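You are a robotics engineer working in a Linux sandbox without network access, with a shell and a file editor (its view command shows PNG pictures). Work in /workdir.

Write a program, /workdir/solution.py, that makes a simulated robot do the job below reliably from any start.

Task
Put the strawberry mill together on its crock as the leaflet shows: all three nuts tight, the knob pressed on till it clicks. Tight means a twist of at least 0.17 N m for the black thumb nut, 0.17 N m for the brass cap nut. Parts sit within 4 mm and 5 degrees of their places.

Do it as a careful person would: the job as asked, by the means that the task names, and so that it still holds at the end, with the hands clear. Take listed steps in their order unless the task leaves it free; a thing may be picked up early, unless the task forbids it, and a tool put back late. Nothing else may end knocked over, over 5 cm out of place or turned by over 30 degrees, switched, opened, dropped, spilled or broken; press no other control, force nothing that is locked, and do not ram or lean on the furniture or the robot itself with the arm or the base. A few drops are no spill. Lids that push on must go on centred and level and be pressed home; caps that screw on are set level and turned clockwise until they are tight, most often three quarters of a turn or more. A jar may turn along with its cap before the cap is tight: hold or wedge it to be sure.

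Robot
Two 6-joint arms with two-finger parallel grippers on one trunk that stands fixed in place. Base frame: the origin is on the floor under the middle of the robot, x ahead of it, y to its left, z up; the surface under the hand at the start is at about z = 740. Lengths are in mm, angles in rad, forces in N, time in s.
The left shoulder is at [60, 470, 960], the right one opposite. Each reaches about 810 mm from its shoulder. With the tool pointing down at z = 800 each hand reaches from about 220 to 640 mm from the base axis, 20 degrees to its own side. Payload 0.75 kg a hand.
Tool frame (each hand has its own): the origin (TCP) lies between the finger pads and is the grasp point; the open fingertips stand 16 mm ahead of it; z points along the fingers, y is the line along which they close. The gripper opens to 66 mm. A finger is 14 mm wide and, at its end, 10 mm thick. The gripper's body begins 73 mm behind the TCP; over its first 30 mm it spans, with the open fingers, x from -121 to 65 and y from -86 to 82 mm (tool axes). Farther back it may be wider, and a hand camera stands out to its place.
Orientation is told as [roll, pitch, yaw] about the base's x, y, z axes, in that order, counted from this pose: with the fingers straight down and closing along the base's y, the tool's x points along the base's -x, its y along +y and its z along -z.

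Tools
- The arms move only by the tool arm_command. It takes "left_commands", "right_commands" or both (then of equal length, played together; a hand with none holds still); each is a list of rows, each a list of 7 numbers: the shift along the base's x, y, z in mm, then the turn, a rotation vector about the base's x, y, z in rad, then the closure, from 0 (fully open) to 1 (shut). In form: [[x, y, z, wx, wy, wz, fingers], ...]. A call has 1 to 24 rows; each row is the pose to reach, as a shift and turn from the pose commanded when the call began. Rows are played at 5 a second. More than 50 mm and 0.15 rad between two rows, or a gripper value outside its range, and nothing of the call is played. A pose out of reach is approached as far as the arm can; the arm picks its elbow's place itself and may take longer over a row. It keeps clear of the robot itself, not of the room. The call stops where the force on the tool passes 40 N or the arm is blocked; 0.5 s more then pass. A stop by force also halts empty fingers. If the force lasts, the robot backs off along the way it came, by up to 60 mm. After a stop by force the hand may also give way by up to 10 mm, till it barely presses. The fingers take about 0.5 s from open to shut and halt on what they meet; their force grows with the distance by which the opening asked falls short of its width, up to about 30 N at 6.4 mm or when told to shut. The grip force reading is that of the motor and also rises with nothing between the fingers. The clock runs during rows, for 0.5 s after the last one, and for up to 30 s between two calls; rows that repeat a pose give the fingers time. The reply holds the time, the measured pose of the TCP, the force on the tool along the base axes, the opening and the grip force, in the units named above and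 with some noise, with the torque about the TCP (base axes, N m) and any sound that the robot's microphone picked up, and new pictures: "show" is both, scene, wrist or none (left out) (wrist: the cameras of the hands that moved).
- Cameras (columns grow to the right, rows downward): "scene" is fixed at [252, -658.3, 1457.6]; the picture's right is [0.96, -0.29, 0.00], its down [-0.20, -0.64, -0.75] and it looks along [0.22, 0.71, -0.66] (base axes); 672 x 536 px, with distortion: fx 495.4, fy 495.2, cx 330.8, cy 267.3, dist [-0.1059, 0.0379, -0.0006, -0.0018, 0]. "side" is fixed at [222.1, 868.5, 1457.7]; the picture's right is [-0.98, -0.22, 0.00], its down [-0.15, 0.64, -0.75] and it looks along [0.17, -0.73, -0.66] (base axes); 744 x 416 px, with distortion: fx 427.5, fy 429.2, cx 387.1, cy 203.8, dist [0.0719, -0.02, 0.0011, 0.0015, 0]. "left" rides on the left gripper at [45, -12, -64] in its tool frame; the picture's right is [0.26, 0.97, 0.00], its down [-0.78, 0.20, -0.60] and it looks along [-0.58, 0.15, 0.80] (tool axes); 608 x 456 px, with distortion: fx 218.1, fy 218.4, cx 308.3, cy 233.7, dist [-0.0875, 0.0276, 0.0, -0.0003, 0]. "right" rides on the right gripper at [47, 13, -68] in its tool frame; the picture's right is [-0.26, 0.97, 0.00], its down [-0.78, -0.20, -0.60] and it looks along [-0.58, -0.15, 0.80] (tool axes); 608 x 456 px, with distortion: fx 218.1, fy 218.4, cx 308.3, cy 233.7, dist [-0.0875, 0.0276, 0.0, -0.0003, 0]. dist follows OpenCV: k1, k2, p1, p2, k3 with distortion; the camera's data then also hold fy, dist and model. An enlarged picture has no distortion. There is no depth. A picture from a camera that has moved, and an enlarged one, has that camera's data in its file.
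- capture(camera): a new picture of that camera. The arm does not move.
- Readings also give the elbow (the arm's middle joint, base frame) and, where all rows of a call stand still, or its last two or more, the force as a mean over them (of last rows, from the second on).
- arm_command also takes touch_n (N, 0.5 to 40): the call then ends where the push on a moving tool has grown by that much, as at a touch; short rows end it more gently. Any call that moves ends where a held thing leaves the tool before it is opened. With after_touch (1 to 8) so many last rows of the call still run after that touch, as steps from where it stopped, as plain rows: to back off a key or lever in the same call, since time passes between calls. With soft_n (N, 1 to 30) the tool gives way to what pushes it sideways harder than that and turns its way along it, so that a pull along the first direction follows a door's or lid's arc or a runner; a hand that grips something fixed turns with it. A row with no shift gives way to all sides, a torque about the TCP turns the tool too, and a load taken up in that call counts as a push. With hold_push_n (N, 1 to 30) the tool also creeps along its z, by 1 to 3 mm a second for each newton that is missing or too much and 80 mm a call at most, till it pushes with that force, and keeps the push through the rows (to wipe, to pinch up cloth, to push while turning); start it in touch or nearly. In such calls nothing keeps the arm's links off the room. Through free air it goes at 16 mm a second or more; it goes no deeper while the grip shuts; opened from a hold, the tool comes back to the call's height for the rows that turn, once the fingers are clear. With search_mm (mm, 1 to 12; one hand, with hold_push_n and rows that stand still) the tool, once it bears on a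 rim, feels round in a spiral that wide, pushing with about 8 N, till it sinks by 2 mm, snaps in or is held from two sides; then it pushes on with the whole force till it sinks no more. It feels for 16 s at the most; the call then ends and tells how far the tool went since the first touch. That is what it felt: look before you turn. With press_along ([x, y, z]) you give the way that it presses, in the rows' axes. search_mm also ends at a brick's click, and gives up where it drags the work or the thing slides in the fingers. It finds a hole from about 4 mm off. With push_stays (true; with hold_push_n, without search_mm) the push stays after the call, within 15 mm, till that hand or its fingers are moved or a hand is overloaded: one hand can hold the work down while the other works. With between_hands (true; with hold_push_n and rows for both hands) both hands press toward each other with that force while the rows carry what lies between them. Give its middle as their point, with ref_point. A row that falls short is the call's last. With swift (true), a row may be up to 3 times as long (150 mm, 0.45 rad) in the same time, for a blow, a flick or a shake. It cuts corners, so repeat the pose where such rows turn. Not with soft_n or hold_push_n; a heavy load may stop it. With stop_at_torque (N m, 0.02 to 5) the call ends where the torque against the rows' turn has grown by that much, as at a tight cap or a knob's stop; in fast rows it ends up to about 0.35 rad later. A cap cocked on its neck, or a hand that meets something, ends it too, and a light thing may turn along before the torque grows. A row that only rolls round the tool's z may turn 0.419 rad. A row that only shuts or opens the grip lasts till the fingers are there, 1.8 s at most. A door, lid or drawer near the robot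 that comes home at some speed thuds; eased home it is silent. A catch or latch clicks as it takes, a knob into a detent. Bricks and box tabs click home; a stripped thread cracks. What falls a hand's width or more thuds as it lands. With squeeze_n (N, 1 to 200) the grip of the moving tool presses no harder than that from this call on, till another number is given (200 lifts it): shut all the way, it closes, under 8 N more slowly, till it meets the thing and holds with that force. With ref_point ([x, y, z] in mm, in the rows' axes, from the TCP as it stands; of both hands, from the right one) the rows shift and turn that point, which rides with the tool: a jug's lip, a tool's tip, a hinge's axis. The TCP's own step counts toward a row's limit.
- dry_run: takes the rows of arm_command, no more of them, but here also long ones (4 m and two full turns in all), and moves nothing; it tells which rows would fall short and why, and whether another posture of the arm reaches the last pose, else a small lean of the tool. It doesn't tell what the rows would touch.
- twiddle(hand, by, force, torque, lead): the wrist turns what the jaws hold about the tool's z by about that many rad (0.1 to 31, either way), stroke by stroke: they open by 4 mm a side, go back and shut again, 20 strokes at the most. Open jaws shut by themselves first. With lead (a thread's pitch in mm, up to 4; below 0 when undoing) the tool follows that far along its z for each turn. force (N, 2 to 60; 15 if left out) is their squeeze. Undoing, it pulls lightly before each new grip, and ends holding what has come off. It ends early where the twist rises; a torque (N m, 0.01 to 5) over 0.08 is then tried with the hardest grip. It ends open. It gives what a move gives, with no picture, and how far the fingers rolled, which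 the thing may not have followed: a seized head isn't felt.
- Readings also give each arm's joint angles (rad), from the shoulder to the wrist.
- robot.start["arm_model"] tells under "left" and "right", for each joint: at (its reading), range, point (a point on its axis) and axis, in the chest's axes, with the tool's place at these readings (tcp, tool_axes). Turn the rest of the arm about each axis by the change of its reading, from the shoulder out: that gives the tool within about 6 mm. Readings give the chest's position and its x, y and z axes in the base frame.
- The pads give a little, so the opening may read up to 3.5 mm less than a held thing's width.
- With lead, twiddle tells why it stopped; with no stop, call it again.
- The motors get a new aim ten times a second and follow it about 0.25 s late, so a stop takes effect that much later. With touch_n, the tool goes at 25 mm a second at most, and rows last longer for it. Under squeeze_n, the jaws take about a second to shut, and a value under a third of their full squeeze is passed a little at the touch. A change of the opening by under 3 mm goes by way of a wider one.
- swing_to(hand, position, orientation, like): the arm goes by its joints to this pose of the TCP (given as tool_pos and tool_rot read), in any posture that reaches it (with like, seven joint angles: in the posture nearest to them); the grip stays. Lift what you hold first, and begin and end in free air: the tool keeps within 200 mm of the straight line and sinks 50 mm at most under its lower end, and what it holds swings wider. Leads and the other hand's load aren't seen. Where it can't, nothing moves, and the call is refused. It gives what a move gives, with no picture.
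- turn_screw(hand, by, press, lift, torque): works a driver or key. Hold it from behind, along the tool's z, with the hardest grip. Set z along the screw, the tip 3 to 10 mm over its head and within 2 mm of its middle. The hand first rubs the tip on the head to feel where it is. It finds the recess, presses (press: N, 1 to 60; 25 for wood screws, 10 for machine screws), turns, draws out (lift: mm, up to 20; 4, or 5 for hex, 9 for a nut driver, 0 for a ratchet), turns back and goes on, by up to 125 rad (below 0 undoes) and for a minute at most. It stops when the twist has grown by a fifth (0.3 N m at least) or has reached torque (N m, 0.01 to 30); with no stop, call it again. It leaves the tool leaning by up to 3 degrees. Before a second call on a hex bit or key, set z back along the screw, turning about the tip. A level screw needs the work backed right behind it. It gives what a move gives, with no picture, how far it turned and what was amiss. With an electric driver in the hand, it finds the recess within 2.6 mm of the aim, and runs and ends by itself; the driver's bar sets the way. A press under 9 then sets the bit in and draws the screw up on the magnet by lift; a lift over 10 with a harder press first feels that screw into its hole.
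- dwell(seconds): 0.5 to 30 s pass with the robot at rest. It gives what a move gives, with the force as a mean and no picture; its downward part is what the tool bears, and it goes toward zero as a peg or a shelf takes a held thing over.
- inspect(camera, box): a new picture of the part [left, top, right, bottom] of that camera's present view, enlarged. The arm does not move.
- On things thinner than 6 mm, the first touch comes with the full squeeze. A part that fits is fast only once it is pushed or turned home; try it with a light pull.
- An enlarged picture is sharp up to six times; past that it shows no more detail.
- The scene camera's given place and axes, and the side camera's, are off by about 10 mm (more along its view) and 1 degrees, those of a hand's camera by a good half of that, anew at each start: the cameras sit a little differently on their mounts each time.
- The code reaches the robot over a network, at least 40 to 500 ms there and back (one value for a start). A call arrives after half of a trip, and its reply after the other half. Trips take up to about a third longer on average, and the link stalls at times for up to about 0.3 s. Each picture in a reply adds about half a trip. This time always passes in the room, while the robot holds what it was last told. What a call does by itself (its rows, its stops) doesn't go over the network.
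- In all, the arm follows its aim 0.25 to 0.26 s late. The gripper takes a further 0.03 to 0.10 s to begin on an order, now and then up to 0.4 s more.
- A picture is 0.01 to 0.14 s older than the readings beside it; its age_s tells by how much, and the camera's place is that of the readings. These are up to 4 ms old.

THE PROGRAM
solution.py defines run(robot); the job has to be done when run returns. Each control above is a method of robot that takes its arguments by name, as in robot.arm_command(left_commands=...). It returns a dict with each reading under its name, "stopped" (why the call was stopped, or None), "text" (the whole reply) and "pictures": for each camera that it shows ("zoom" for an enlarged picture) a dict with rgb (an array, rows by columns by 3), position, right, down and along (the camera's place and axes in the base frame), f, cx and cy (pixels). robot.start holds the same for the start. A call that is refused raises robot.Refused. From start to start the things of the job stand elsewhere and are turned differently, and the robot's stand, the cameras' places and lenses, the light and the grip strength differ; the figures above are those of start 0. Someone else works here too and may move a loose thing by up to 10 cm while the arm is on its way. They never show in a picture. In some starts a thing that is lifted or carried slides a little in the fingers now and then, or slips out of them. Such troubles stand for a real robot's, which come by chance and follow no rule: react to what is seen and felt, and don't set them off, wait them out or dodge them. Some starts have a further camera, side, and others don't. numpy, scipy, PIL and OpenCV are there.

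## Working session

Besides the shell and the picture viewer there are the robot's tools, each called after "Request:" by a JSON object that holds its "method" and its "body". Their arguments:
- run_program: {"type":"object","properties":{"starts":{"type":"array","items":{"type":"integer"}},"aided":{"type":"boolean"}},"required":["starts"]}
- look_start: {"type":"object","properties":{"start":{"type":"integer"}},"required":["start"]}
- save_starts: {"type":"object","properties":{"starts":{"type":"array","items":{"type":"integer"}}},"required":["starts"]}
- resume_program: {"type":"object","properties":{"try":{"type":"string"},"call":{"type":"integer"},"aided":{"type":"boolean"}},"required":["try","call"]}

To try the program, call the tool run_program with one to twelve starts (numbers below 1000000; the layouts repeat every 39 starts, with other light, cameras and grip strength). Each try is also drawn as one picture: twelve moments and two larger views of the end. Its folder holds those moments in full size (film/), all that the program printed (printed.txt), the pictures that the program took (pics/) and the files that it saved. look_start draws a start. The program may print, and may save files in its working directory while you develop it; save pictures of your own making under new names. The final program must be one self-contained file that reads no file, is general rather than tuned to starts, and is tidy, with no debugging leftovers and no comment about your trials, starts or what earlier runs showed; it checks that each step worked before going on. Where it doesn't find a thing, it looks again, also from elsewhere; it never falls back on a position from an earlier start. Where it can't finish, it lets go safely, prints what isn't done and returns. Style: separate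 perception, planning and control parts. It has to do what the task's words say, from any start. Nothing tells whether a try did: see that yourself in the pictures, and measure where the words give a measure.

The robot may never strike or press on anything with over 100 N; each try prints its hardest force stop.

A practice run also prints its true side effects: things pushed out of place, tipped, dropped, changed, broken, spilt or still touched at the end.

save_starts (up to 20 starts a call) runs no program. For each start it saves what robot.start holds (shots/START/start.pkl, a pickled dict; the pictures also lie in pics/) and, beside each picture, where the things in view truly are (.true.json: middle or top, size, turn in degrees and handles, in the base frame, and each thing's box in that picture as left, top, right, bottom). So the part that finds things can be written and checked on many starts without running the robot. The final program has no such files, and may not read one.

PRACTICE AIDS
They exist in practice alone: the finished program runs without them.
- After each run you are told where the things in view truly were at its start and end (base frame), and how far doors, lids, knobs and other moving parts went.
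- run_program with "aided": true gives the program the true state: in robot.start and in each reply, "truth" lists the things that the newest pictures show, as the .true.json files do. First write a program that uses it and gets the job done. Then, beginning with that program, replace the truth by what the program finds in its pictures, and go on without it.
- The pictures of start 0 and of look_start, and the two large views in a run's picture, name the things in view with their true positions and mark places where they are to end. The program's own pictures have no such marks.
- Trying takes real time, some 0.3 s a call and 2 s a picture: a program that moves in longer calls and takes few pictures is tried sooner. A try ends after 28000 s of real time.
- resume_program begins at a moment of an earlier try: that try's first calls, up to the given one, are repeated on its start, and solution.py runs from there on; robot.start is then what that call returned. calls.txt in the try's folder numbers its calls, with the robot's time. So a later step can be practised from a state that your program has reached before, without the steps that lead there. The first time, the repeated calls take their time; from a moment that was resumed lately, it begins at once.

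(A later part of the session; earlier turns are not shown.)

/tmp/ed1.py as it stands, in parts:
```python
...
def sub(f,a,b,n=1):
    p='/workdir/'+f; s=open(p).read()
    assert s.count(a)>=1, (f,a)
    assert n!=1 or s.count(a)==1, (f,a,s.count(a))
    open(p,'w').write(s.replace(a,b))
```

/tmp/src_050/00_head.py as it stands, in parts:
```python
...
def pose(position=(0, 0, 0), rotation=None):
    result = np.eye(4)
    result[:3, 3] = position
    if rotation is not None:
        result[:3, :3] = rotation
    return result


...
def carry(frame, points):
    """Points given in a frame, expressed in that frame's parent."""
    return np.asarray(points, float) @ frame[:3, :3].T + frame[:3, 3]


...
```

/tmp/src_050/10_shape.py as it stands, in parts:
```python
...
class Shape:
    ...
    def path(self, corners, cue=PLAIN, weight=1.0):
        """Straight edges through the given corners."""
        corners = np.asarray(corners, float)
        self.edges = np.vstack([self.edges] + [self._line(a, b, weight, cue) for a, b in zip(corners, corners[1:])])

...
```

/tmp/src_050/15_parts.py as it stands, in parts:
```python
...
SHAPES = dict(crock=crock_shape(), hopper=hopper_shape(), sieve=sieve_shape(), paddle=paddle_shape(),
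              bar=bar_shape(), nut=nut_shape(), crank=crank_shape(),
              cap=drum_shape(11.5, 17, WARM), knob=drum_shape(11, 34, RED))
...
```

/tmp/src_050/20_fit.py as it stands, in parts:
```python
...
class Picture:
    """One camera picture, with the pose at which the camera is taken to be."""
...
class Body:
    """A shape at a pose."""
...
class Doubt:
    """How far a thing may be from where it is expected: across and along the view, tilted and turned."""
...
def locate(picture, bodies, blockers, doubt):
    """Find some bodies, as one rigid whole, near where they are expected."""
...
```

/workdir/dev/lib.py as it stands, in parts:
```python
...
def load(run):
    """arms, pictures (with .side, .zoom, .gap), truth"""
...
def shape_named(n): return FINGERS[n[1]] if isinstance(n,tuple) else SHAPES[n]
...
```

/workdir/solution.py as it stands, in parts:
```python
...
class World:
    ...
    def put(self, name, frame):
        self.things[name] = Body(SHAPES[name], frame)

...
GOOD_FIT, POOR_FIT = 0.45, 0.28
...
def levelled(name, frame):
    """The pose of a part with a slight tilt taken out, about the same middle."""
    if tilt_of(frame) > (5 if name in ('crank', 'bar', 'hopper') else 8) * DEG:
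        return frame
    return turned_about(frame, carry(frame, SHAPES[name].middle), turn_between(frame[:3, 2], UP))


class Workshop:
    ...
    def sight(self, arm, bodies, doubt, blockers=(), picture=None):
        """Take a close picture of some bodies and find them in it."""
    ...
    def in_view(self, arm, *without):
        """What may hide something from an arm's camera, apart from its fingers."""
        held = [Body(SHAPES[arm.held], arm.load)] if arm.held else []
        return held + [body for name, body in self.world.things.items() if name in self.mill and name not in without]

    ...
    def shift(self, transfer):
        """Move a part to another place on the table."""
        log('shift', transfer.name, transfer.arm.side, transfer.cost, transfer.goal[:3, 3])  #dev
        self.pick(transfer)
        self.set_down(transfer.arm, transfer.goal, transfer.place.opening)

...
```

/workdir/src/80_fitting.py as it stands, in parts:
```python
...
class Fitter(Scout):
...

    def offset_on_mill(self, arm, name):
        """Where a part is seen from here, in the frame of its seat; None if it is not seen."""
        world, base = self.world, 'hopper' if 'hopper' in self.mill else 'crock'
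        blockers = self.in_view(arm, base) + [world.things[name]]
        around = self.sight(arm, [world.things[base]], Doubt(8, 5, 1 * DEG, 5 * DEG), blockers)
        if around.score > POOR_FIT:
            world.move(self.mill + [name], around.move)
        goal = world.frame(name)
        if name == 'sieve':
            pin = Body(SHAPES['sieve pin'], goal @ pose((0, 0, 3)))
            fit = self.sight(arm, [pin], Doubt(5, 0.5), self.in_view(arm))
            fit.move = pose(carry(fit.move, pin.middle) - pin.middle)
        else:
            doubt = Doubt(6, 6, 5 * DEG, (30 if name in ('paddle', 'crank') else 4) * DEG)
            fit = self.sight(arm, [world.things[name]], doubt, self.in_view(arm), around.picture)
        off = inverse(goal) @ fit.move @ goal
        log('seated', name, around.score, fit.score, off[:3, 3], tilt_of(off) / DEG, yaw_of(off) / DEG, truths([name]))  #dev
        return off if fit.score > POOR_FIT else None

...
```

```bash
cd /workdir; cat dev/lg.sh; grep -n "locate sieve\|SETBACK\|STOPPED" runs/051_start124/log.txt | cut -c1-170 | head -60; ls runs/051_start124/ | grep -c . ; cat src/60_skills.py
```

```text
lg () { awk -v a=$2 -v b=$3 '{n=substr($1,2)+0} /^\[/ && n>=a && n<=b' runs/$1/log.txt | grep -v pickle | cut -c1-${4:-130}; }
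ev () { grep -E "^\[.*(shift|fetch|SETBACK|STOPPED|SOUND|workplace)" runs/$1/log.txt | grep -v pickle | cut -c1-${2:-120}; }
20:[62] locate sieve 0.77 400 [ 0.2 -0.8  3.3  0.3 -0.5 22.9] 0.14
38:[80] SETBACK hopper the paddle is not where it was 
108:[184] locate sieve 0.72 400 [-0.2  0.2 -0.4  0.1 -0.1 -0. ] 0.17
110:[186] locate sieve 0.7 400 [-0.  -0.2 -0.1  0.2 -0.1 -0. ] 0.12
113:[197] locate sieve 0.69 399 [ 0.7 -1.5 -0.3  0.3 -0.2  0. ] 0.18
115:[199] STOPPED arm_command stopped in row 13 (left hand): the held thing left the tool; the commanded pose is now the measured one
116:[199] SETBACK sieve the sieve slipped out of the fingers 
117:[207] locate sieve 0.51 400 [-2.2  2.1 -0.3 -0.4  1.1 -0.8] 0.55
120:[211] locate sieve 0.49 400 [ 1.   0.  -2.8 -0.5  0.2  0. ] 0.19
122:[213] locate sieve 0.44 391 [-0.1  0.2 -1.2 -0.7  0.2 -0. ] 0.15
125:[217] SETBACK sieve the sieve is not where it was 
126:[223] locate sieve 0.52 400 [-2.   2.1 -1.2 -0.7  0.9 -0.5] 0.5
129:[227] locate sieve 0.48 400 [ 0.3 -0.9 -2.8 -0.5  0.1  0. ] 0.18
131:[229] locate sieve 0.44 400 [-0.2 -0.1 -0.9  0.3 -0.6  0. ] 0.15
134:[233] SETBACK sieve the sieve is not where it was 
135:[239] locate sieve 0.51 400 [-2.   1.9 -1.3 -0.6  0.6 -5.9] 0.51
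138:[243] locate sieve 0.47 400 [ 1.2  0.4 -2.4 -0.1  0.3  0. ] 0.18
140:[245] locate sieve 0.42 400 [ 0.3  0.1 -1.4 -0.2  0.  -0. ] 0.15
143:[249] SETBACK sieve the sieve is not where it was 
144:[255] locate sieve 0.49 400 [-2.4  1.9 -1.3 -0.7  0.7  0.5] 0.46
147:[259] locate sieve 0.44 400 [-0.1 -1.5 -1.1 -1.6  1.3 -0. ] 0.18
149:[261] locate sieve 0.45 400 [-0.2 -0.2 -1.9 -0.7  0.5 -0. ] 0.15
152:[265] SETBACK sieve the sieve is not where it was 
153:[271] locate sieve 0.49 400 [-2.   1.8 -1.  -0.7  0.7  0.1] 0.49
156:[275] locate sieve 0.5 400 [ 2.3  0.9 -2.8 -0.2  0.2  0. ] 0.19
158:[277] locate sieve 0.42 392 [ 0.   0.1 -1.2 -0.1  0.2  0. ] 0.15
161:[281] SETBACK sieve the sieve is not where it was 
162:[287] locate sieve 0.51 400 [-1.9  2.1 -1.2 -0.8  0.8  0.2] 0.49
165:[291] locate sieve 0.44 400 [ 0.2 -3.4 -1.3  0.3  1.3 -0. ] 0.19
167:[293] locate sieve 0.52 400 [ 0.3 -0.  -2.2 -0.2  0.5 -0. ] 0.16
170:[297] SETBACK sieve the sieve is not where it was 
145


# =============================================================================
# Skills: moving, looking and holding
# =============================================================================

GOOD_FIT, POOR_FIT = 0.45, 0.28
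# How far a part may have moved in the fingers: on its way, and since a look a moment ago.
SLIDE, SLIGHT_SLIDE = Doubt(4, 3, 5 * DEG, 5 * DEG), Doubt(3, 2, 2 * DEG, 2 * DEG)


def levelled(name, frame):
    """The pose of a part with a slight tilt taken out, about the same middle."""
    if tilt_of(frame) > (5 if name in ('crank', 'bar', 'hopper') else 8) * DEG:
        return frame
    return turned_about(frame, carry(frame, SHAPES[name].middle), turn_between(frame[:3, 2], UP))


class Workshop:
    """The two arms in their world, and the skills that all steps share."""

    def __init__(self, robot):
        self.link = Link(robot)
        self.arms = [Arm(self.link, side) for side in ('left', 'right')]
        self.world = World()
        self.planner = Planner(self.world, self.arms)
        self.mill = ['crock']   # the parts that have been put together
        self.missing = {}       # parts that are not where they were, with the last place at which they were seen
        self.latest = None      # the last part that a hand went for, and the station

    def other(self, arm):
        return self.arms[arm is self.arms[0]]

    def travel(self, arm, goal):
        if arm.shoulder[1] * (goal[1, 3] - arm.shoulder[1] / 2) < 0:
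            self.park(self.other(arm))
        legs = self.planner.route(arm, goal)
        if legs is None:
            raise Setback('there is no free way for the hand')
        for waypoints in legs:
            if not arm.follow(waypoints):
                raise Setback('the hand met something on its way')

    def park(self, arm):
        outward = 0.1 * np.sign(arm.shoulder[1])
        rest = pose(arm.shoulder + 260 * heading(outward) + 50 * UP, pointing(outward, 0.1))
        if arm.joints[4] < 0:
            joints = arm.calibration.joints_for(rest)
            arm.follow([joints * (1, 1, 1, 0, 0, 0) - (0, 0, 0, 0, 0.4, 0)])
            arm.swing(joints)
        if norm(arm.tool[:3, 3] - rest[:3, 3]) > 40:
            self.travel(arm, rest)

    def sight(self, arm, bodies, doubt, blockers=(), picture=None):
        """Take a close picture of some bodies and find them in it."""
        if picture is None:
            points = np.vstack([carry(b.frame, b.shape.edges[::5, :3]) for b in bodies])
            if doubt.yaw > 1 and bodies[0].shape.period:
                middle = bodies[0].middle if doubt.pivot is None else doubt.pivot
                points = np.vstack([(points - middle) @ about_z(k) + middle for k in range(6)])
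            ways = np.vstack([np.eye(3), -np.eye(3)]) * doubt.shift
            picture = arm.photograph(np.vstack([points + way for way in ways]))
        fit = locate(picture, bodies, fingers_at(arm.tool, arm.gap) + list(blockers), doubt)
        fit.picture = picture
        return fit

    def in_view(self, arm, *without):
        """What may hide something from an arm's camera, apart from its fingers."""
        held = [Body(SHAPES[arm.held], arm.load)] if arm.held else []
        return held + [body for name, body in self.world.things.items() if name in self.mill and name not in without]

    def lose(self, name, trouble='is not where it was'):
        """Give up the step, and have the part looked for anew."""
        self.missing[name] = self.world.frame(name)[:3, 3]
        raise Setback(f'the {name} {trouble}')

    def mill_in_view(self, arm):
        """The mill's large parts, which tell its pose, and what may hide them."""
        names = [name for name in self.mill if name in ('hopper', 'bar')] or ['crock']
        return [self.world.things[name] for name in names], self.in_view(arm, *names)

    def look_at_mill(self, arm, doubt):
        """Bring the mill's pose up to date, from aside if a held part is in the way."""
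        if arm.held:
            bodies, blockers = self.mill_in_view(arm)
            arm.glide(self.planner.vantage(arm, bodies, blockers[1:]), step=20)
        bodies, blockers = self.mill_in_view(arm)
        fit = self.sight(arm, bodies, doubt, blockers)
        if fit.score < GOOD_FIT:
            fit = max(fit, self.sight(arm, bodies, Doubt(25, 8, 1.5 * DEG, 20 * DEG), blockers), key=lambda f: f.score)
        if fit.score < POOR_FIT:
            self.lose('crock')
        self.world.move(self.mill, fit.move)

    def glance_at_mill(self, arm):
        """Correct the mill's place by what little of it shows from here."""
        bodies, blockers = self.mill_in_view(arm)
        fit = self.sight(arm, bodies, Doubt(3, 2, 0.7 * DEG, 0.1 * DEG), blockers)
        if fit.score > POOR_FIT + 0.05 and fit.count > 100:
            self.world.move(self.mill, fit.move)

    def approach(self, name, grasp, station):
        """Bring the fingers to their place at a part, steering by pictures."""
        arm, self.latest = station.arm, (name, station)
        self.park(self.other(arm))
        arm.set_gap(station.opening)
        self.travel(arm, station.above)
        for doubt, back in ((Doubt(14, 7, 3 * DEG, 6 * DEG), 14), (Doubt(4, 3, 1.5 * DEG, 2 * DEG), 0)):
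            if name in self.mill:
                self.look_at_mill(arm, doubt)
            else:
                part = self.world.things[name]
                fit = self.sight(arm, [part], doubt, self.in_view(arm))
                as_expected = norm(carry(fit.move, part.middle) - part.middle) < 4 and norm(turn_of(fit.move)) < 4 * DEG
                if fit.score < (POOR_FIT - 0.06 if as_expected else GOOD_FIT - 0.07 if back else POOR_FIT):
                    self.lose(name)
                self.world.put(name, levelled(name, fit.move @ self.world.frame(name)))
                if norm(carry(fit.move, part.middle) - part.middle) > 9:
                    self.latest = None
                    raise Setback(f'the {name} has been moved')
            goal = self.world.frame(name) @ grasp.tool @ pose((0, 0, -back))
            arm.settle(goal, within=1.5 if back else 0.8, height=3 if back else 1.0)
            log('at', back, (difference(arm.tool, goal, goal[:3, 3]) * SIX).round(1))  #dev
        if norm(carry(arm.tool, (0, 0, 12)) - carry(goal, (0, 0, 12))) > 3:
            raise Setback(f'the fingers do not get to the {name}')

    def close_in(self, name, grasp, station):
        """Shut the fingers on a part."""
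        arm = station.arm
        self.approach(name, grasp, station)
        arm.set_gap(0)
        log('shut', arm.gap, grasp.width)  #dev
        if not -4.5 < arm.gap - grasp.width < (2.0 if name == 'crock' else 1.0):
            arm.set_gap(station.opening)
            arm.glide(station.above, step=15)
            self.lose(name)

    def pick(self, transfer):
        arm, name = transfer.arm, transfer.name
        self.close_in(name, transfer.grasp, transfer.pick)
        arm.held, arm.grip = name, inverse(arm.tool) @ self.world.things.pop(name).frame
        arm.glide(shifted(arm.tool, 25 * UP), step=15)
        self.check_grip(arm, SLIDE)

    def check_grip(self, arm, doubt):
        """See how the held part sits in the fingers."""
        tool, held = arm.tool, Body(SHAPES[arm.held], arm.load)
        blockers = self.in_view(arm)[1:] if arm.held in ('sieve', 'paddle') else []
        if arm.gap > 2 and len(visible_edges(arm.lens_at(tool), [held], blockers + fingers_at(tool, arm.gap))) < 60:
            return
        fit = self.sight(arm, [held], doubt, blockers)
        if fit.score < 0.4:
            # A part that is held by a pin swivels on it more readily than it tips.
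            swivel = Doubt(8, 5, 8 * DEG, 50 * DEG, carry(tool, (0, 0, 10)))
            wide = self.sight(arm, [held], swivel if arm.gap < 9 else Doubt(15, 10, 20 * DEG, 8 * DEG), blockers)
            fit = wide if wide.score > max(fit.score + 0.05, POOR_FIT) else fit
        if fit.score < POOR_FIT - 0.04 or arm.gap < 2:
            raise Setback(f'the {arm.held} is not in the fingers')
        arm.grip = inverse(arm.tool) @ fit.move @ tool @ arm.grip
        log('grip', arm.gap, arm.grip[:3, 3], (arm.load[:2, 2] / DEG).round(1))  #dev

    def height(self, arm, seat):
        """How far the held part is above its seat."""
        return float((inverse(seat) @ arm.load)[2, 3])

    def hover(self, arm, seat, height, within):
        arm.settle(seat @ pose((0, 0, height)) @ inverse(arm.grip), arm.grip[:3, 3], within)
        log('hover', err(arm, seat))  #dev

    def lower(self, arm, seat, force=3.0, step=5.0, depth=6.0):
        """Lower the held part towards its seat till it rests on something; give its height."""
        push = 0.0
        while True:
            before = self.height(arm, seat)
            goal = seat @ pose((0, 0, before - (1.5 if push else step))) @ inverse(arm.grip)
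            arm.glide(goal, step=8, free=False, force=-push * UP)
            height, felt = self.height(arm, seat), arm.reading('contact_force')[2]
            log('down', push, err(arm, seat), arm.reading('contact_force').round())  #dev
            if height < -depth or (height < 0 and felt > TOUCH):
                return height
            if before - height > step / 2:
                push = 0.0
            elif not push or before - height > 0.7:
                push = force
            elif felt > BEARING or push > force + 4:
                return height
            else:
                push += 2.5     # what halts the hand may be a sticking joint

    def set_down(self, arm, goal, opening):
        self.travel(arm, shifted(goal, SET_DOWN_RISE * UP) @ inverse(arm.grip))
        self.check_grip(arm, SLIDE)
        arm.glide(shifted(goal, 9 * UP) @ inverse(arm.grip), step=12)
        self.land(arm, goal, opening)

    def land(self, arm, goal, opening):
        """Lower the held part, and let it go once the table or a tray bears it."""
        height = self.lower(arm, goal, 1.5, depth=12)
        if height > 10 or (height < -12 and arm.reading('contact_force')[2] < TOUCH):
            around = [(goal[:3, 3] + 30 * heading(k * np.pi / 4))[:2] for k in range(8)]
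            self.world.clutter = np.vstack([self.world.clutter, goal[:2, 3], around])
            raise Setback(f'the {arm.held} finds no level place to stand on')
        self.release(arm, opening, self.world.grounded(arm.held, levelled(arm.held, arm.load)))

    def release(self, arm, opening, frame):
        arm.ease()
        self.world.put(arm.held, frame)
        arm.held = None
        arm.set_gap(opening)
        arm.glide(shifted(arm.tool, 12 * UP) @ pose((0, 0, -20)), step=15)

    def withdraw(self, arm):
        """Take a hand away from whatever it is near or grips."""
        arm.ease()
        if arm.closure == 1:
            arm.set_gap(arm.gap + 16)
        if arm.joints[4] < 0:
            for back in (100, 50):
                if arm.glide(shifted(arm.tool @ pose((0, 0, -back)), 0.4 * back * UP), step=20):
                    break
            self.park(arm)
        elif arm.tool[2, 3] < TABLE + 220:
            arm.glide(shifted(arm.tool, 15 * UP) @ pose((0, 0, -25)), step=15)

    def put_away(self, arm):
        """Put a held part down in a free place, or note that it has left the fingers."""
        name = arm.held
        arm.set_gap(0)
        if arm.gap < 2:
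            self.missing[name], arm.held = arm.load[:3, 3], None
            return
        arm.ease()
        arm.glide(shifted(arm.tool, 30 * UP), step=12)
        with contextlib.suppress(Setback):
            self.check_grip(arm, SLIDE)
        crock, doubt = self.world.frame('crock')[:3, 3], 100 * ('crock' in self.missing)
        goal, opening = self.planner.resting_place(arm, [crock + doubt * heading(k * np.pi / 4) for k in range(8)])
        self.travel(arm, shifted(goal, 35 * UP) @ inverse(arm.grip))
        self.land(arm, goal, opening)

    def shift(self, transfer):
        """Move a part to another place on the table."""
        log('shift', transfer.name, transfer.arm.side, transfer.cost, transfer.goal[:3, 3])  #dev
        self.pick(transfer)
        self.set_down(transfer.arm, transfer.goal, transfer.place.opening)

    def shove(self, arm, way, share, down=0.0):
        """Push a little harder each time till the tool has gone some share of a short, level way; give how it moved."""
        start = arm.tool
        for push in (0.5, 1.5, 2.5, 3.5, 4.5, 6):
            arm.glide(shifted(start, way), force=push * unit(way) - down * UP, free=False, step=5)
            moved = (arm.tool - start)[:3, 3]
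            log('slid', push, way.round(1), moved.round(1), arm.reading('contact_force').round())  #dev
            if moved @ unit(way) > share * norm(way):
                break
        arm.ease()
        return moved

    def nudge(self, plan):
        """Slide a part along with the shut fingertips pressed on its top."""
        arm, name = plan.arm, plan.name
        way = (plan.goal - self.world.frame(name))[:3, 3]
        log('nudge', name, arm.side, plan.cost, plan.grasp.lean / DEG, way)  #dev
        self.approach(name, plan.grasp, plan.pick)
        arm.glide(shifted(arm.tool, -2 * UP), force=-5 * UP, free=False, step=6)
        self.world.move([name], pose(self.shove(arm, way, 0.7, 5) * (0.7, 0.7, 0)))
        arm.glide(shifted(arm.tool, 15 * UP) @ pose((0, 0, -25)), step=15)
        fit = self.sight(arm, [self.world.things[name]], Doubt(16, 4, 2 * DEG))
        if fit.score < GOOD_FIT - 0.07:
            self.lose(name)
        self.world.put(name, levelled(name, fit.move @ self.world.frame(name)))

    def drag(self, plan):
        """Drag the crock, with what is on it, by one of its ears."""
        arm = plan.arm
        self.close_in('crock', plan.grasp, plan.pick)
        start, hold = self.world.frame('crock'), arm.tool
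        way = difference(start, plan.goal, start[:3, 3]) * (1, 1, 0, 0, 0, 1)
        count = int(max(norm(way[:2]) / 20, abs(way[5]) / 0.1)) + 1
        for share in [*np.linspace(0, 1, count + 1)[1:], 1, 1]:
            joints = arm.calibration.joints_for(move_about(start[:3, 3], share * way) @ hold, arm.joints)
            if joints is None or not arm.send([joints - arm.joints], free=False, step=10) or arm.gap < 35:
                break
            log('drag', share, (difference(arm.tool, move_about(start[:3, 3], share * way) @ hold, arm.tool[:3, 3]) * SIX).round(1), arm.gap)  #dev
        arm.ease()
        end = arm.tool @ inverse(hold) @ start
        self.world.move(self.mill, standing(*end[:2, 3], start[2, 3], yaw_of(end)) @ inverse(start))
        arm.set_gap(FULL_GAP)
        arm.glide(arm.tool @ pose((0, 0, -50)), step=20)
        self.look_at_mill(arm, Doubt(25, 5, 1.5 * DEG, 20 * DEG))
```

```bash
cd /workdir; cat > dev/h3.py <<'EOF'
exec(open('/workdir/dev/lib.py').read())
import os,re
def lf(f):
    d=pickle.load(open(f,'rb')); p=Picture.__new__(Picture); vars(p).update(d['pic']); p._tones={}; p.rgb=cv2.imdecode(np.frombuffer(d['png'],np.uint8),1)
    return p,[Body(shape_named(n),F) for n,F in d['bodies']],[(n,Body(shape_named(n),F)) for n,F in d['blockers']],Doubt(**d['doubt']),d
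fs=[f'/workdir/runs/051_start124/fit{c:04d}_sieve.pkl' for c in (207,223,239,255,271,287)]
fs+=['/workdir/runs/051_start124/fit0062_sieve.pkl']
for run in sorted(glob.glob('/workdir/runs/051_*'))[:8]:
    fs+=sorted(glob.glob(run+'/fit*_sieve.pkl'))[:1]
for f in fs:
    if not os.path.exists(f): print('no',f); continue
    p,B,K,D,d=lf(f); F=d['move']@B[0].frame
    pin=Body(SHAPES['sieve pin'],F@pose((0,0,3)))
    r=locate(p,[pin],[b for n,b in K],Doubt(3,0.5))
    print(f[14:],round(d['score'],2),round(r.score,2),r.count,(carry(r.move,pin.middle)-pin.middle).round(1))
EOF
python dev/h3.py; grep -h "seated sieve" runs/05[01]_*/log.txt | cut -c1-60 | head -30
```

```text
051_start124/fit0207_sieve.pkl 0.51 0.02 370 [1.8 0.1 0.6]
051_start124/fit0223_sieve.pkl 0.52 0.02 380 [ 1.3 -3.9  1.5]
051_start124/fit0239_sieve.pkl 0.51 0.04 285 [ 2.6 -0.   0.9]
051_start124/fit0255_sieve.pkl 0.49 0.03 380 [ 1.9 -3.7  1.6]
051_start124/fit0271_sieve.pkl 0.49 0.03 377 [ 2.3 -0.5  0.9]
051_start124/fit0287_sieve.pkl 0.51 0.02 380 [ 1.3 -1.5  0.8]
051_start124/fit0062_sieve.pkl 0.77 0.41 380 [-0.3  0.1 -0.2]
051_start103/fit0062_sieve.pkl 0.75 0.39 292 [-0.2  0.1 -0.2]
051_start104/fit0062_sieve.pkl 0.77 0.36 316 [-0.2  0.1 -0.2]
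051_start105/fit0062_sieve.pkl 0.76 0.36 371 [-0.3  0.1 -0.3]
051_start117/fit0062_sieve.pkl 0.76 0.34 316 [-0.4  0.1 -0.2]
051_start118/fit0062_sieve.pkl 0.75 0.27 269 [-0.5  0.2 -0.3]
051_start119/fit0062_sieve.pkl 0.76 0.42 316 [-0.7 -0.4 -0.3]
051_start120/fit0062_sieve.pkl 0.79 0.35 316 [-1.4  0.  -0.4]
051_start121/fit0062_sieve.pkl 0.72 0.25 316 [-0.3 -0.2 -0.2]
[177] seated sieve 0.42 0.44 [0.14 0.82 0.01] 0.0 -0.0 [('si
[170] seated sieve 0.43 0.34 [1.11 0.11 0.3 ] 0.0 0.0 [('sie
[314] seated sieve 0.37 0.48 [-0.1   0.25 -0.36] 0.0 0.0 [('
[413] seated sieve 0.4 0.47 [-0.4  -0.05 -0.18] 0.0 0.0 [('s
[237] seated sieve 0.51 0.5 [-0.33 -0.64  0.01] 0.0 0.0 [('s
[250] seated sieve 0.45 0.48 [-0.03 -0.25 -0.09] 0.0 0.0 [('
[245] seated sieve 0.51 0.47 [ 0.65 -0.96 -0.02] 0.0 0.0 [('
[197] seated sieve 0.39 0.4 [0.09 1.6  0.23] 0.0 0.0 [('siev
[212] seated sieve 0.44 0.48 [1.03 0.48 0.13] 0.0 -0.0 [('si
[191] seated sieve 0.36 0.46 [-0.08  0.33 -0.07] 0.0 -0.0 [(
[235] seated sieve 0.54 0.49 [ 0.09  0.09 -0.41] 0.0 -0.0 [(
[199] seated sieve 0.46 0.52 [ 0.05 -0.47 -0.09] 0.0 -0.0 [(
[249] seated sieve 0.4 0.39 [-0.49 -0.52 -0.44] 0.0 -0.0 [('
[184] seated sieve 0.51 0.43 [ 0.37 -0.19 -0.09] 0.0 0.0 [('
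[200] seated sieve 0.45 0.41 [-0.38  0.1  -0.14] 0.0 0.0 [('
[180] seated sieve 0.42 0.51 [1.18 0.34 0.26] 0.0 0.0 [('sie
[213] seated sieve 0.38 0.48 [0.71 0.87 0.47] 0.0 0.0 [('sie
[210] seated sieve 0.51 0.5 [0.35 0.72 0.1 ] 0.0 0.0 [('siev
[187] seated sieve 0.44 0.52 [-0.68 -0.62  0.24] 0.0 0.0 [('
[185] seated sieve 0.43 0.41 [ 0.5  -0.05  0.05] 0.0 0.0 [('
[179] seated sieve 0.53 0.44 [0.57 0.28 0.11] 0.0 -0.0 [('si
[228] seated sieve 0.4 0.49 [-0.44 -0.18 -0.59] 0.0 0.0 [('s
[246] seated sieve 0.38 0.53 [-0.31  0.4  -0.41] 0.0 0.0 [('
```

```bash
cd /workdir; cp -r src /tmp/src_051; python - <<'EOF'
exec(open('/tmp/ed1.py').read())
sub('src/80_fitting.py','''        if fit.score < GOOD_FIT:
            return False
        world.put(name, levelled(name, fit.move @ guess))
''','''        if fit.score < GOOD_FIT:
            return False
        # The floor of the empty hopper has much the same outline as the sieve, but no pin.
        if name == 'sieve' and self.sight_sieve_pin(arm, fit.move @ guess).score < POOR_FIT / 2:
            return False
        world.put(name, levelled(name, fit.move @ guess))
''')
sub('src/80_fitting.py','''            pin = Body(SHAPES['sieve pin'], goal @ pose((0, 0, 3)))
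            fit = self.sight(arm, [pin], Doubt(5, 0.5), self.in_view(arm))
            fit.move = pose(carry(fit.move, pin.middle) - pin.middle)
''','''            fit = self.sight_sieve_pin(arm, goal)
''')
sub('src/80_fitting.py','''    def offset_on_mill(self, arm, name):
''','''    def sight_sieve_pin(self, arm, frame):
        """Find the pin of a sieve that is taken to have some pose; the fit's move is a mere shift."""
        pin = Body(SHAPES['sieve pin'], frame @ pose((0, 0, 3)))
        fit = self.sight(arm, [pin], Doubt(5, 0.5), self.in_view(arm))
        fit.move = pose(carry(fit.move, pin.middle) - pin.middle)
        return fit

    def offset_on_mill(self, arm, name):
''')
EOF
cat dev/build.sh; dev/build.sh; awk 'length>120' solution.py; wc solution.py; grep -n "log(\|#dev\|truth\|open(\|snapshot" solution.py; python -m pyflakes solution.py 2>&1 | head; cat src/00_head.py | head -60; cat src/85_fastening.py
```

```text
#!/bin/bash
# build.sh [dev driver ...]: without drivers, the final program (lines marked #dev are left out)
cd /workdir
if [ $# = 0 ]; then cat src/*.py | grep -v '#dev$' > solution.py; else cat src/*.py "$@" > solution.py; fi
python -m py_compile solution.py && wc -l solution.py
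3113 solution.py
  3113  18675 153862 solution.py
553:            r, g, b = cv2.split(np.log(cv2.GaussianBlur(self.rgb.astype(np.float32), (0, 0), blur) + 30))
880:    r, g, b = cv2.split(np.log(cv2.GaussianBlur(picture.rgb.astype(np.float32), (0, 0), 0.8) + 8))
python3.13: No module named pyflakes
"""Assemble the strawberry mill on its crock.

The leaflet's order is: hopper, sieve, paddle, bar, the two thumb nuts, crank,
cap nut, knob.

The file's parts, in their order:
  geometry     poses and turns
  shapes       edge and solid models of the parts, the trays and the fingers
  perception   maps of the table, and fits of the models to the hands' pictures
  kinematics   the arms' joints, and their errors as learnt from pictures
  planning     grasps, free places and ways through the room
  control      moves that allow for soft and sticking joints
  skills       moving, looking and holding; finding things; putting parts on; making them fast
  the job      the steps in their order, and recovery from setbacks

Lengths are in mm, angles in rad.  A pose is a 4 x 4 matrix; a part's frame has
its origin in the middle of its underside and z up.
"""
import collections
import contextlib
import copy
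import functools
import itertools

import cv2
import numpy as np
from scipy import ndimage
from scipy.spatial import ConvexHull, cKDTree
from scipy.spatial.transform import Rotation

# =============================================================================
# Geometry
# =============================================================================

DEG = np.pi / 180
UP = np.array([0.0, 0.0, 1.0])
FINGERS_DOWN = np.diag([-1.0, 1.0, -1.0])


def unit(v):
    v = np.asarray(v, float)
    return v / np.maximum(np.linalg.norm(v, axis=-1, keepdims=True), 1e-9)


def norm(v):
    return float(np.linalg.norm(v))


def wrap(angle, period=2 * np.pi):
    return (angle + period / 2) % period - period / 2


def turn(vector):
    """Rotation matrix of a rotation vector."""
    return cv2.Rodrigues(np.asarray(vector, float))[0]


def turn_of(matrix):
    """Rotation vector of a rotation matrix."""
    return Rotation.from_matrix(matrix[:3, :3]).as_rotvec()


# =============================================================================
# Making parts fast
# =============================================================================

TIGHT = 0.26            # the twist that is aimed at, in N m
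LEAST_TWIST = 0.19      # what will do where the fingers slip before that
NUT_OPENING = 39.0
NUT_WIDTH = 17.0        # the least opening that the fingers read on a nut or the knob


class Fastener(Fitter):
    """Screws the nuts down and presses the knob on."""

    def over(self, arm, name, height):
        """The upright tool pose with the fingertips this high over a part's foot."""
        upright = turn_between(arm.tool[:3, 2], -UP) @ arm.tool[:3, :3]
        return pose(self.world.frame(name)[:3, 3] + (height + TIP) * UP, upright)

    def above_seat(self, name):
        return self.world.frame(name)[2, 3] - self.seats(name)[0][2, 3]

    def reach_for(self, name):
        """Bring an open hand over a nut or the knob that is already on its pin; give the arm."""
        place = self.world.frame(name)[:3, 3]
        arm = self.planner.nearest(place)
        self.park(self.other(arm))
        arm.set_gap(NUT_OPENING)
        self.travel(arm, pose(place + 75 * UP, pointing(bearing(place - arm.shoulder), 0)))
        self.look_at_mill(arm, Doubt(14, 5, 1 * DEG, 6 * DEG))
        arm.settle(self.over(arm, name, 20 + 16 * (name == 'knob')), within=1.5, height=2)
        return arm

    def take(self, arm, name, roll):
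        """Roll the open hand to an angle and shut it on a nut or the knob that is on its pin."""
        arm.roll_to(roll, **FAST)
        for doubt in (Doubt(6, 3, 1 * DEG), Doubt(18, 6, 1 * DEG)):
            fit = self.sight(arm, [self.world.things[name]], doubt)
            if fit.score > GOOD_FIT - 0.1:
                break
        else:
            self.mill.remove(name)
            self.lose(name)
        self.world.put(name, levelled(name, fit.move @ self.world.frame(name)))
        log('nut at', (self.world.frame(name)[:3, 3] - self.seats(name)[0][:3, 3]).round(1), [t[1:] for t in truths([name.split()[-1]]) if t[4][1] > 800])  #dev
        arm.settle(self.over(arm, name, 12 if name == 'knob' else 6), within=1, height=1.5)
        arm.set_gap(0)
        if arm.gap < NUT_WIDTH:
            raise Setback(f'the fingers missed the {name}')
        arm.follow([arm.joints], force=-3 * UP, free=False, step=8)

    def let_go(self, arm, name):
        arm.ease()
        arm.set_gap(NUT_OPENING)
        arm.glide(self.over(arm, name, 8))

    def wring(self, arm, end):
        """Turn a nut that binds on by small steps, up to a roll angle; give the twist if it proves tight."""
        twists = []
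        while arm.roll > end and (len(twists) < 3 or twists[-1] > 0.1):
            arm.roll_by(-0.03)
            twists.append(arm.twist)
            log('nudge', arm.roll, arm.twist, arm.reading('ft_torque')[2])  #dev
            if len(twists) > 1 and min(twists[-2:]) > TIGHT:
                return min(twists[-2:])
            if len(twists) == 10:
                return np.median(twists[-6:]) if np.median(twists[-6:]) > LEAST_TWIST else None
        return None

    def stroke(self, arm, end, pace):
        """Turn a nut clockwise, as far as a roll angle; give the twist if it got tight.

        Slow strokes go in short legs, so that a tight nut cannot take the crock far round with it.
        """
        legs = 1 if pace is FAST else int((arm.roll - end) / 0.6) + 1
        for aim in np.linspace(arm.roll, end, legs + 1)[1:]:
            ran_free = arm.roll_to(aim, stop_at_torque=BINDING, **pace)
            log('stroke', pace is FAST, ran_free, arm.roll, arm.twist, arm.reading('ft_torque')[2])  #dev
            if arm.gap < NUT_WIDTH:
                break
            twist = (not ran_free or arm.twist > BINDING) and self.wring(arm, end - 0.15)
            if twist:
                return twist
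        return None

    def screw_down(self, arm, name, low=-ROLL_LIMIT, high=ROLL_LIMIT):
        """Turn a nut stroke by stroke till it is tight.  The hand starts and ends open round it."""
        for _ in range(int(70 / (high - low))):
            self.take(arm, name, high)
            twist = self.stroke(arm, low, FAST if name != 'cap' and self.above_seat(name) > 2.8 else SLOW)
            self.let_go(arm, name)
            if twist and self.above_seat(name) > 4:
                raise Setback(f'the {name} binds high on its thread')
            if twist:
                print(f'The {name} is tight: it bore a twist of {twist:.2f} N m.')
                return
        raise Setback(f'the {name} does not get tight')

    def look_at_crank(self, arm):
        """See which way the crank points; give how far it has turned since it was last seen."""
        world = self.world
        shaft = world.frame('cap')[:3, 3]
        crank = Body(SHAPES['crank'], standing(*shaft[:2], self.seats('crank')[0][2, 3], yaw_of(world.frame('crank'))))
        for roll in (ROLL_LIMIT, 0.5, -1.8):
            arm.roll_to(roll, **FAST)
            fit = self.sight(arm, [crank], Doubt(3, 2, 3 * DEG, np.pi, crank.frame[:3, 3]), [world.things['cap']])
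            if fit.score > POOR_FIT:
                turned = wrap(yaw_of(fit.move @ crank.frame) - yaw_of(world.frame('crank')))
                for name in ('paddle', 'crank'):
                    world.put(name, world.frame(name) @ standing(0, 0, 0, turned))
                log('crank', fit.score, yaw_of(world.frame('crank')) / DEG, truths(['crank', 'cap']))  #dev
                return turned
        raise Setback('the crank is not to be seen')

    def point_crank(self, arm, yaw, follows):
        """Turn the cap clockwise till the crank, which goes along once the cap is down, points a certain way."""
        lost = 0.0
        for count in range(16):
            turned = abs(self.look_at_crank(arm))
            lost = lost + 8 * DEG if count and follows and turned < 3 * DEG else 0.0
            follows = follows or turned > 25 * DEG
            need = (yaw_of(self.world.frame('crank')) - yaw) % (2 * np.pi)
            if follows and abs(wrap(need)) < 7 * DEG:
                return
            self.take(arm, 'cap', ROLL_LIMIT)
            end = max(arm.roll - need - lost, -ROLL_LIMIT) if follows else -ROLL_LIMIT
            arm.roll_to(end, stop_at_torque=BINDING, **FAST if not follows and self.above_seat('cap') > 2 else {})
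            self.let_go(arm, 'cap')
        raise Setback('the crank does not turn along with its cap')

    def hold_crank(self, arm):
        """Take the crank's end from the side."""
        crank, other = self.world.things['crank'], self.other(arm)
        joints = arm.calibration.joints_for(shifted(crank.frame @ CRANK_HOLD.tool @ pose((0, 0, -100)), 40 * UP))
        if joints is None:
            raise Setback('the other hand cannot reach the crank')
        arm.set_gap(50)
        arm.swing(arm.joints * (1, 1, 1, 0, 0, 1) - (0, 0, 0, 0, 0.4, 0))
        arm.follow([joints])
        for back, up, doubt in ((60, 22, Doubt(6, 3, 1.5 * DEG, 3 * DEG)), (25, 6, Doubt(3, 2, 1 * DEG, 2 * DEG))):
            arm.settle(shifted(crank.frame @ CRANK_HOLD.tool @ pose((0, 0, -back)), up * UP), within=2, height=2)
            fit = self.sight(arm, [crank], doubt, self.in_view(arm, 'crank') + fingers_at(other.tool, other.gap))
            if fit.score > POOR_FIT:
                crank = crank.moved(fit.move)
        arm.settle(crank.frame @ CRANK_HOLD.tool, within=2, height=1.5)
        arm.set_gap(0)
        log('holding', arm.gap)  #dev
        if abs(arm.gap - CRANK_HOLD.width) > 4:
            raise Setback('the other hand missed the crank')

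    def tighten_cap(self, arm):
        """Screw the cap down while the other hand holds the crank; then turn the crank over the bar."""
        holder = self.other(arm)
        yaw = self.planner.crank_turn(holder, self.world.frame('crank'))
        self.point_crank(arm, yaw, False)
        facing = wrap(arm.roll + yaw - bearing(arm.tool[:3, 0]))
        middle = np.clip(facing, -ROLL_LIMIT, ROLL_LIMIT)
        arm.roll_to(middle, **FAST)
        self.hold_crank(holder)
        self.screw_down(arm, 'cap', max(facing - 1.75, -ROLL_LIMIT), min(facing + 1.75, ROLL_LIMIT))
        arm.roll_to(middle, **FAST)
        self.withdraw(holder)
        bar = self.world.frame('bar')
        self.point_crank(arm, yaw_of(bar) + np.pi * (bar[:3, 0] @ (arm.shoulder - bar[:3, 3]) < 0), True)

    def press_knob(self, arm):
        """Push the knob, which is in the fingers, down its pin till it clicks."""
        over_pin = arm.tool
        for force in (6, 10, 14, 18, 22, 26, 30):
            if self.link.clicked:
                break
            arm.glide(pose((*over_pin[:2, 3], arm.tool[2, 3]), over_pin[:3, :3]), force=-force * UP, free=False, step=8)
            log('push', force, arm.tool[2, 3] - over_pin[2, 3], arm.reading('contact_force').round(), truths(['knob', 'crank']))  #dev
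        self.world.move(['knob'], pose(arm.tool[:3, 3] - over_pin[:3, 3]))
        if not self.link.clicked:
            raise Setback('the knob did not click')
        print('The knob has clicked home.')

    def fasten(self, arm, name):
        """Make a nut or the knob fast.  The hand is over it or, just after putting it on, shut on it."""
        if name == 'knob':
            if arm.closure < 1:
                self.take(arm, name, arm.roll)
            self.press_knob(arm)
        else:
            if arm.closure == 1:
                self.let_go(arm, name)
            if name == 'cap':
                self.tighten_cap(arm)
            else:
                self.screw_down(arm, name)
        self.withdraw(arm)
        if name != 'knob' and self.view_from(arm, self.world.things['bar'].middle, 130, 5):
            self.look_at_mill(arm, Doubt(14, 5, 1 * DEG, 8 * DEG))

    def way_to_middle(self, arm):
        """The shift along the bar that would take the hopper to the middle of the crock, as seen from above."""
        arm.set_gap(FULL_GAP)
        self.view_from(arm, self.world.things['bar'].middle, 130, 5)
        self.look_at_mill(arm, Doubt(14, 5, 1 * DEG, 8 * DEG))
        hopper = self.world.frame('hopper')
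        crock = Body(SHAPES['crock'], hopper @ inverse(pose(SEATS['hopper'].offset)))
        fit = self.sight(arm, [crock], Doubt(5, 0.5, 0.2 * DEG, 2 * DEG), self.in_view(arm, 'crock'))
        if fit.score < POOR_FIT:
            raise Setback('the crock is not to be seen under the hopper')
        self.world.put('crock', fit.move @ crock.frame)
        log('off middle', (carry(fit.move, crock.middle) - crock.middle) @ hopper[:3, :3], truths(['crock', 'hopper', 'cap']))  #dev
        return hopper[:3, 0] * (hopper[:3, 0] @ (carry(fit.move, crock.middle) - crock.middle))

    def centre_hopper(self):
        """Screwing pushes the hopper to an end of its play in the crock, and the shaft leans towards the crank.

        Where the two add up, slide the hopper back by the bar.
        """
        arm = self.planner.nearest(self.world.frame('bar')[:3, 3])
        for _ in range(3):
            way = self.way_to_middle(arm)
            hold = way @ self.world.frame('crank')[:3, 0] < -0.9 and self.planner.bar_hold()
            if not hold:
                return
            arm = hold[1].arm
            self.close_in('bar', *hold)
            self.shove(arm, way, 0.8)
            self.withdraw(arm)
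```

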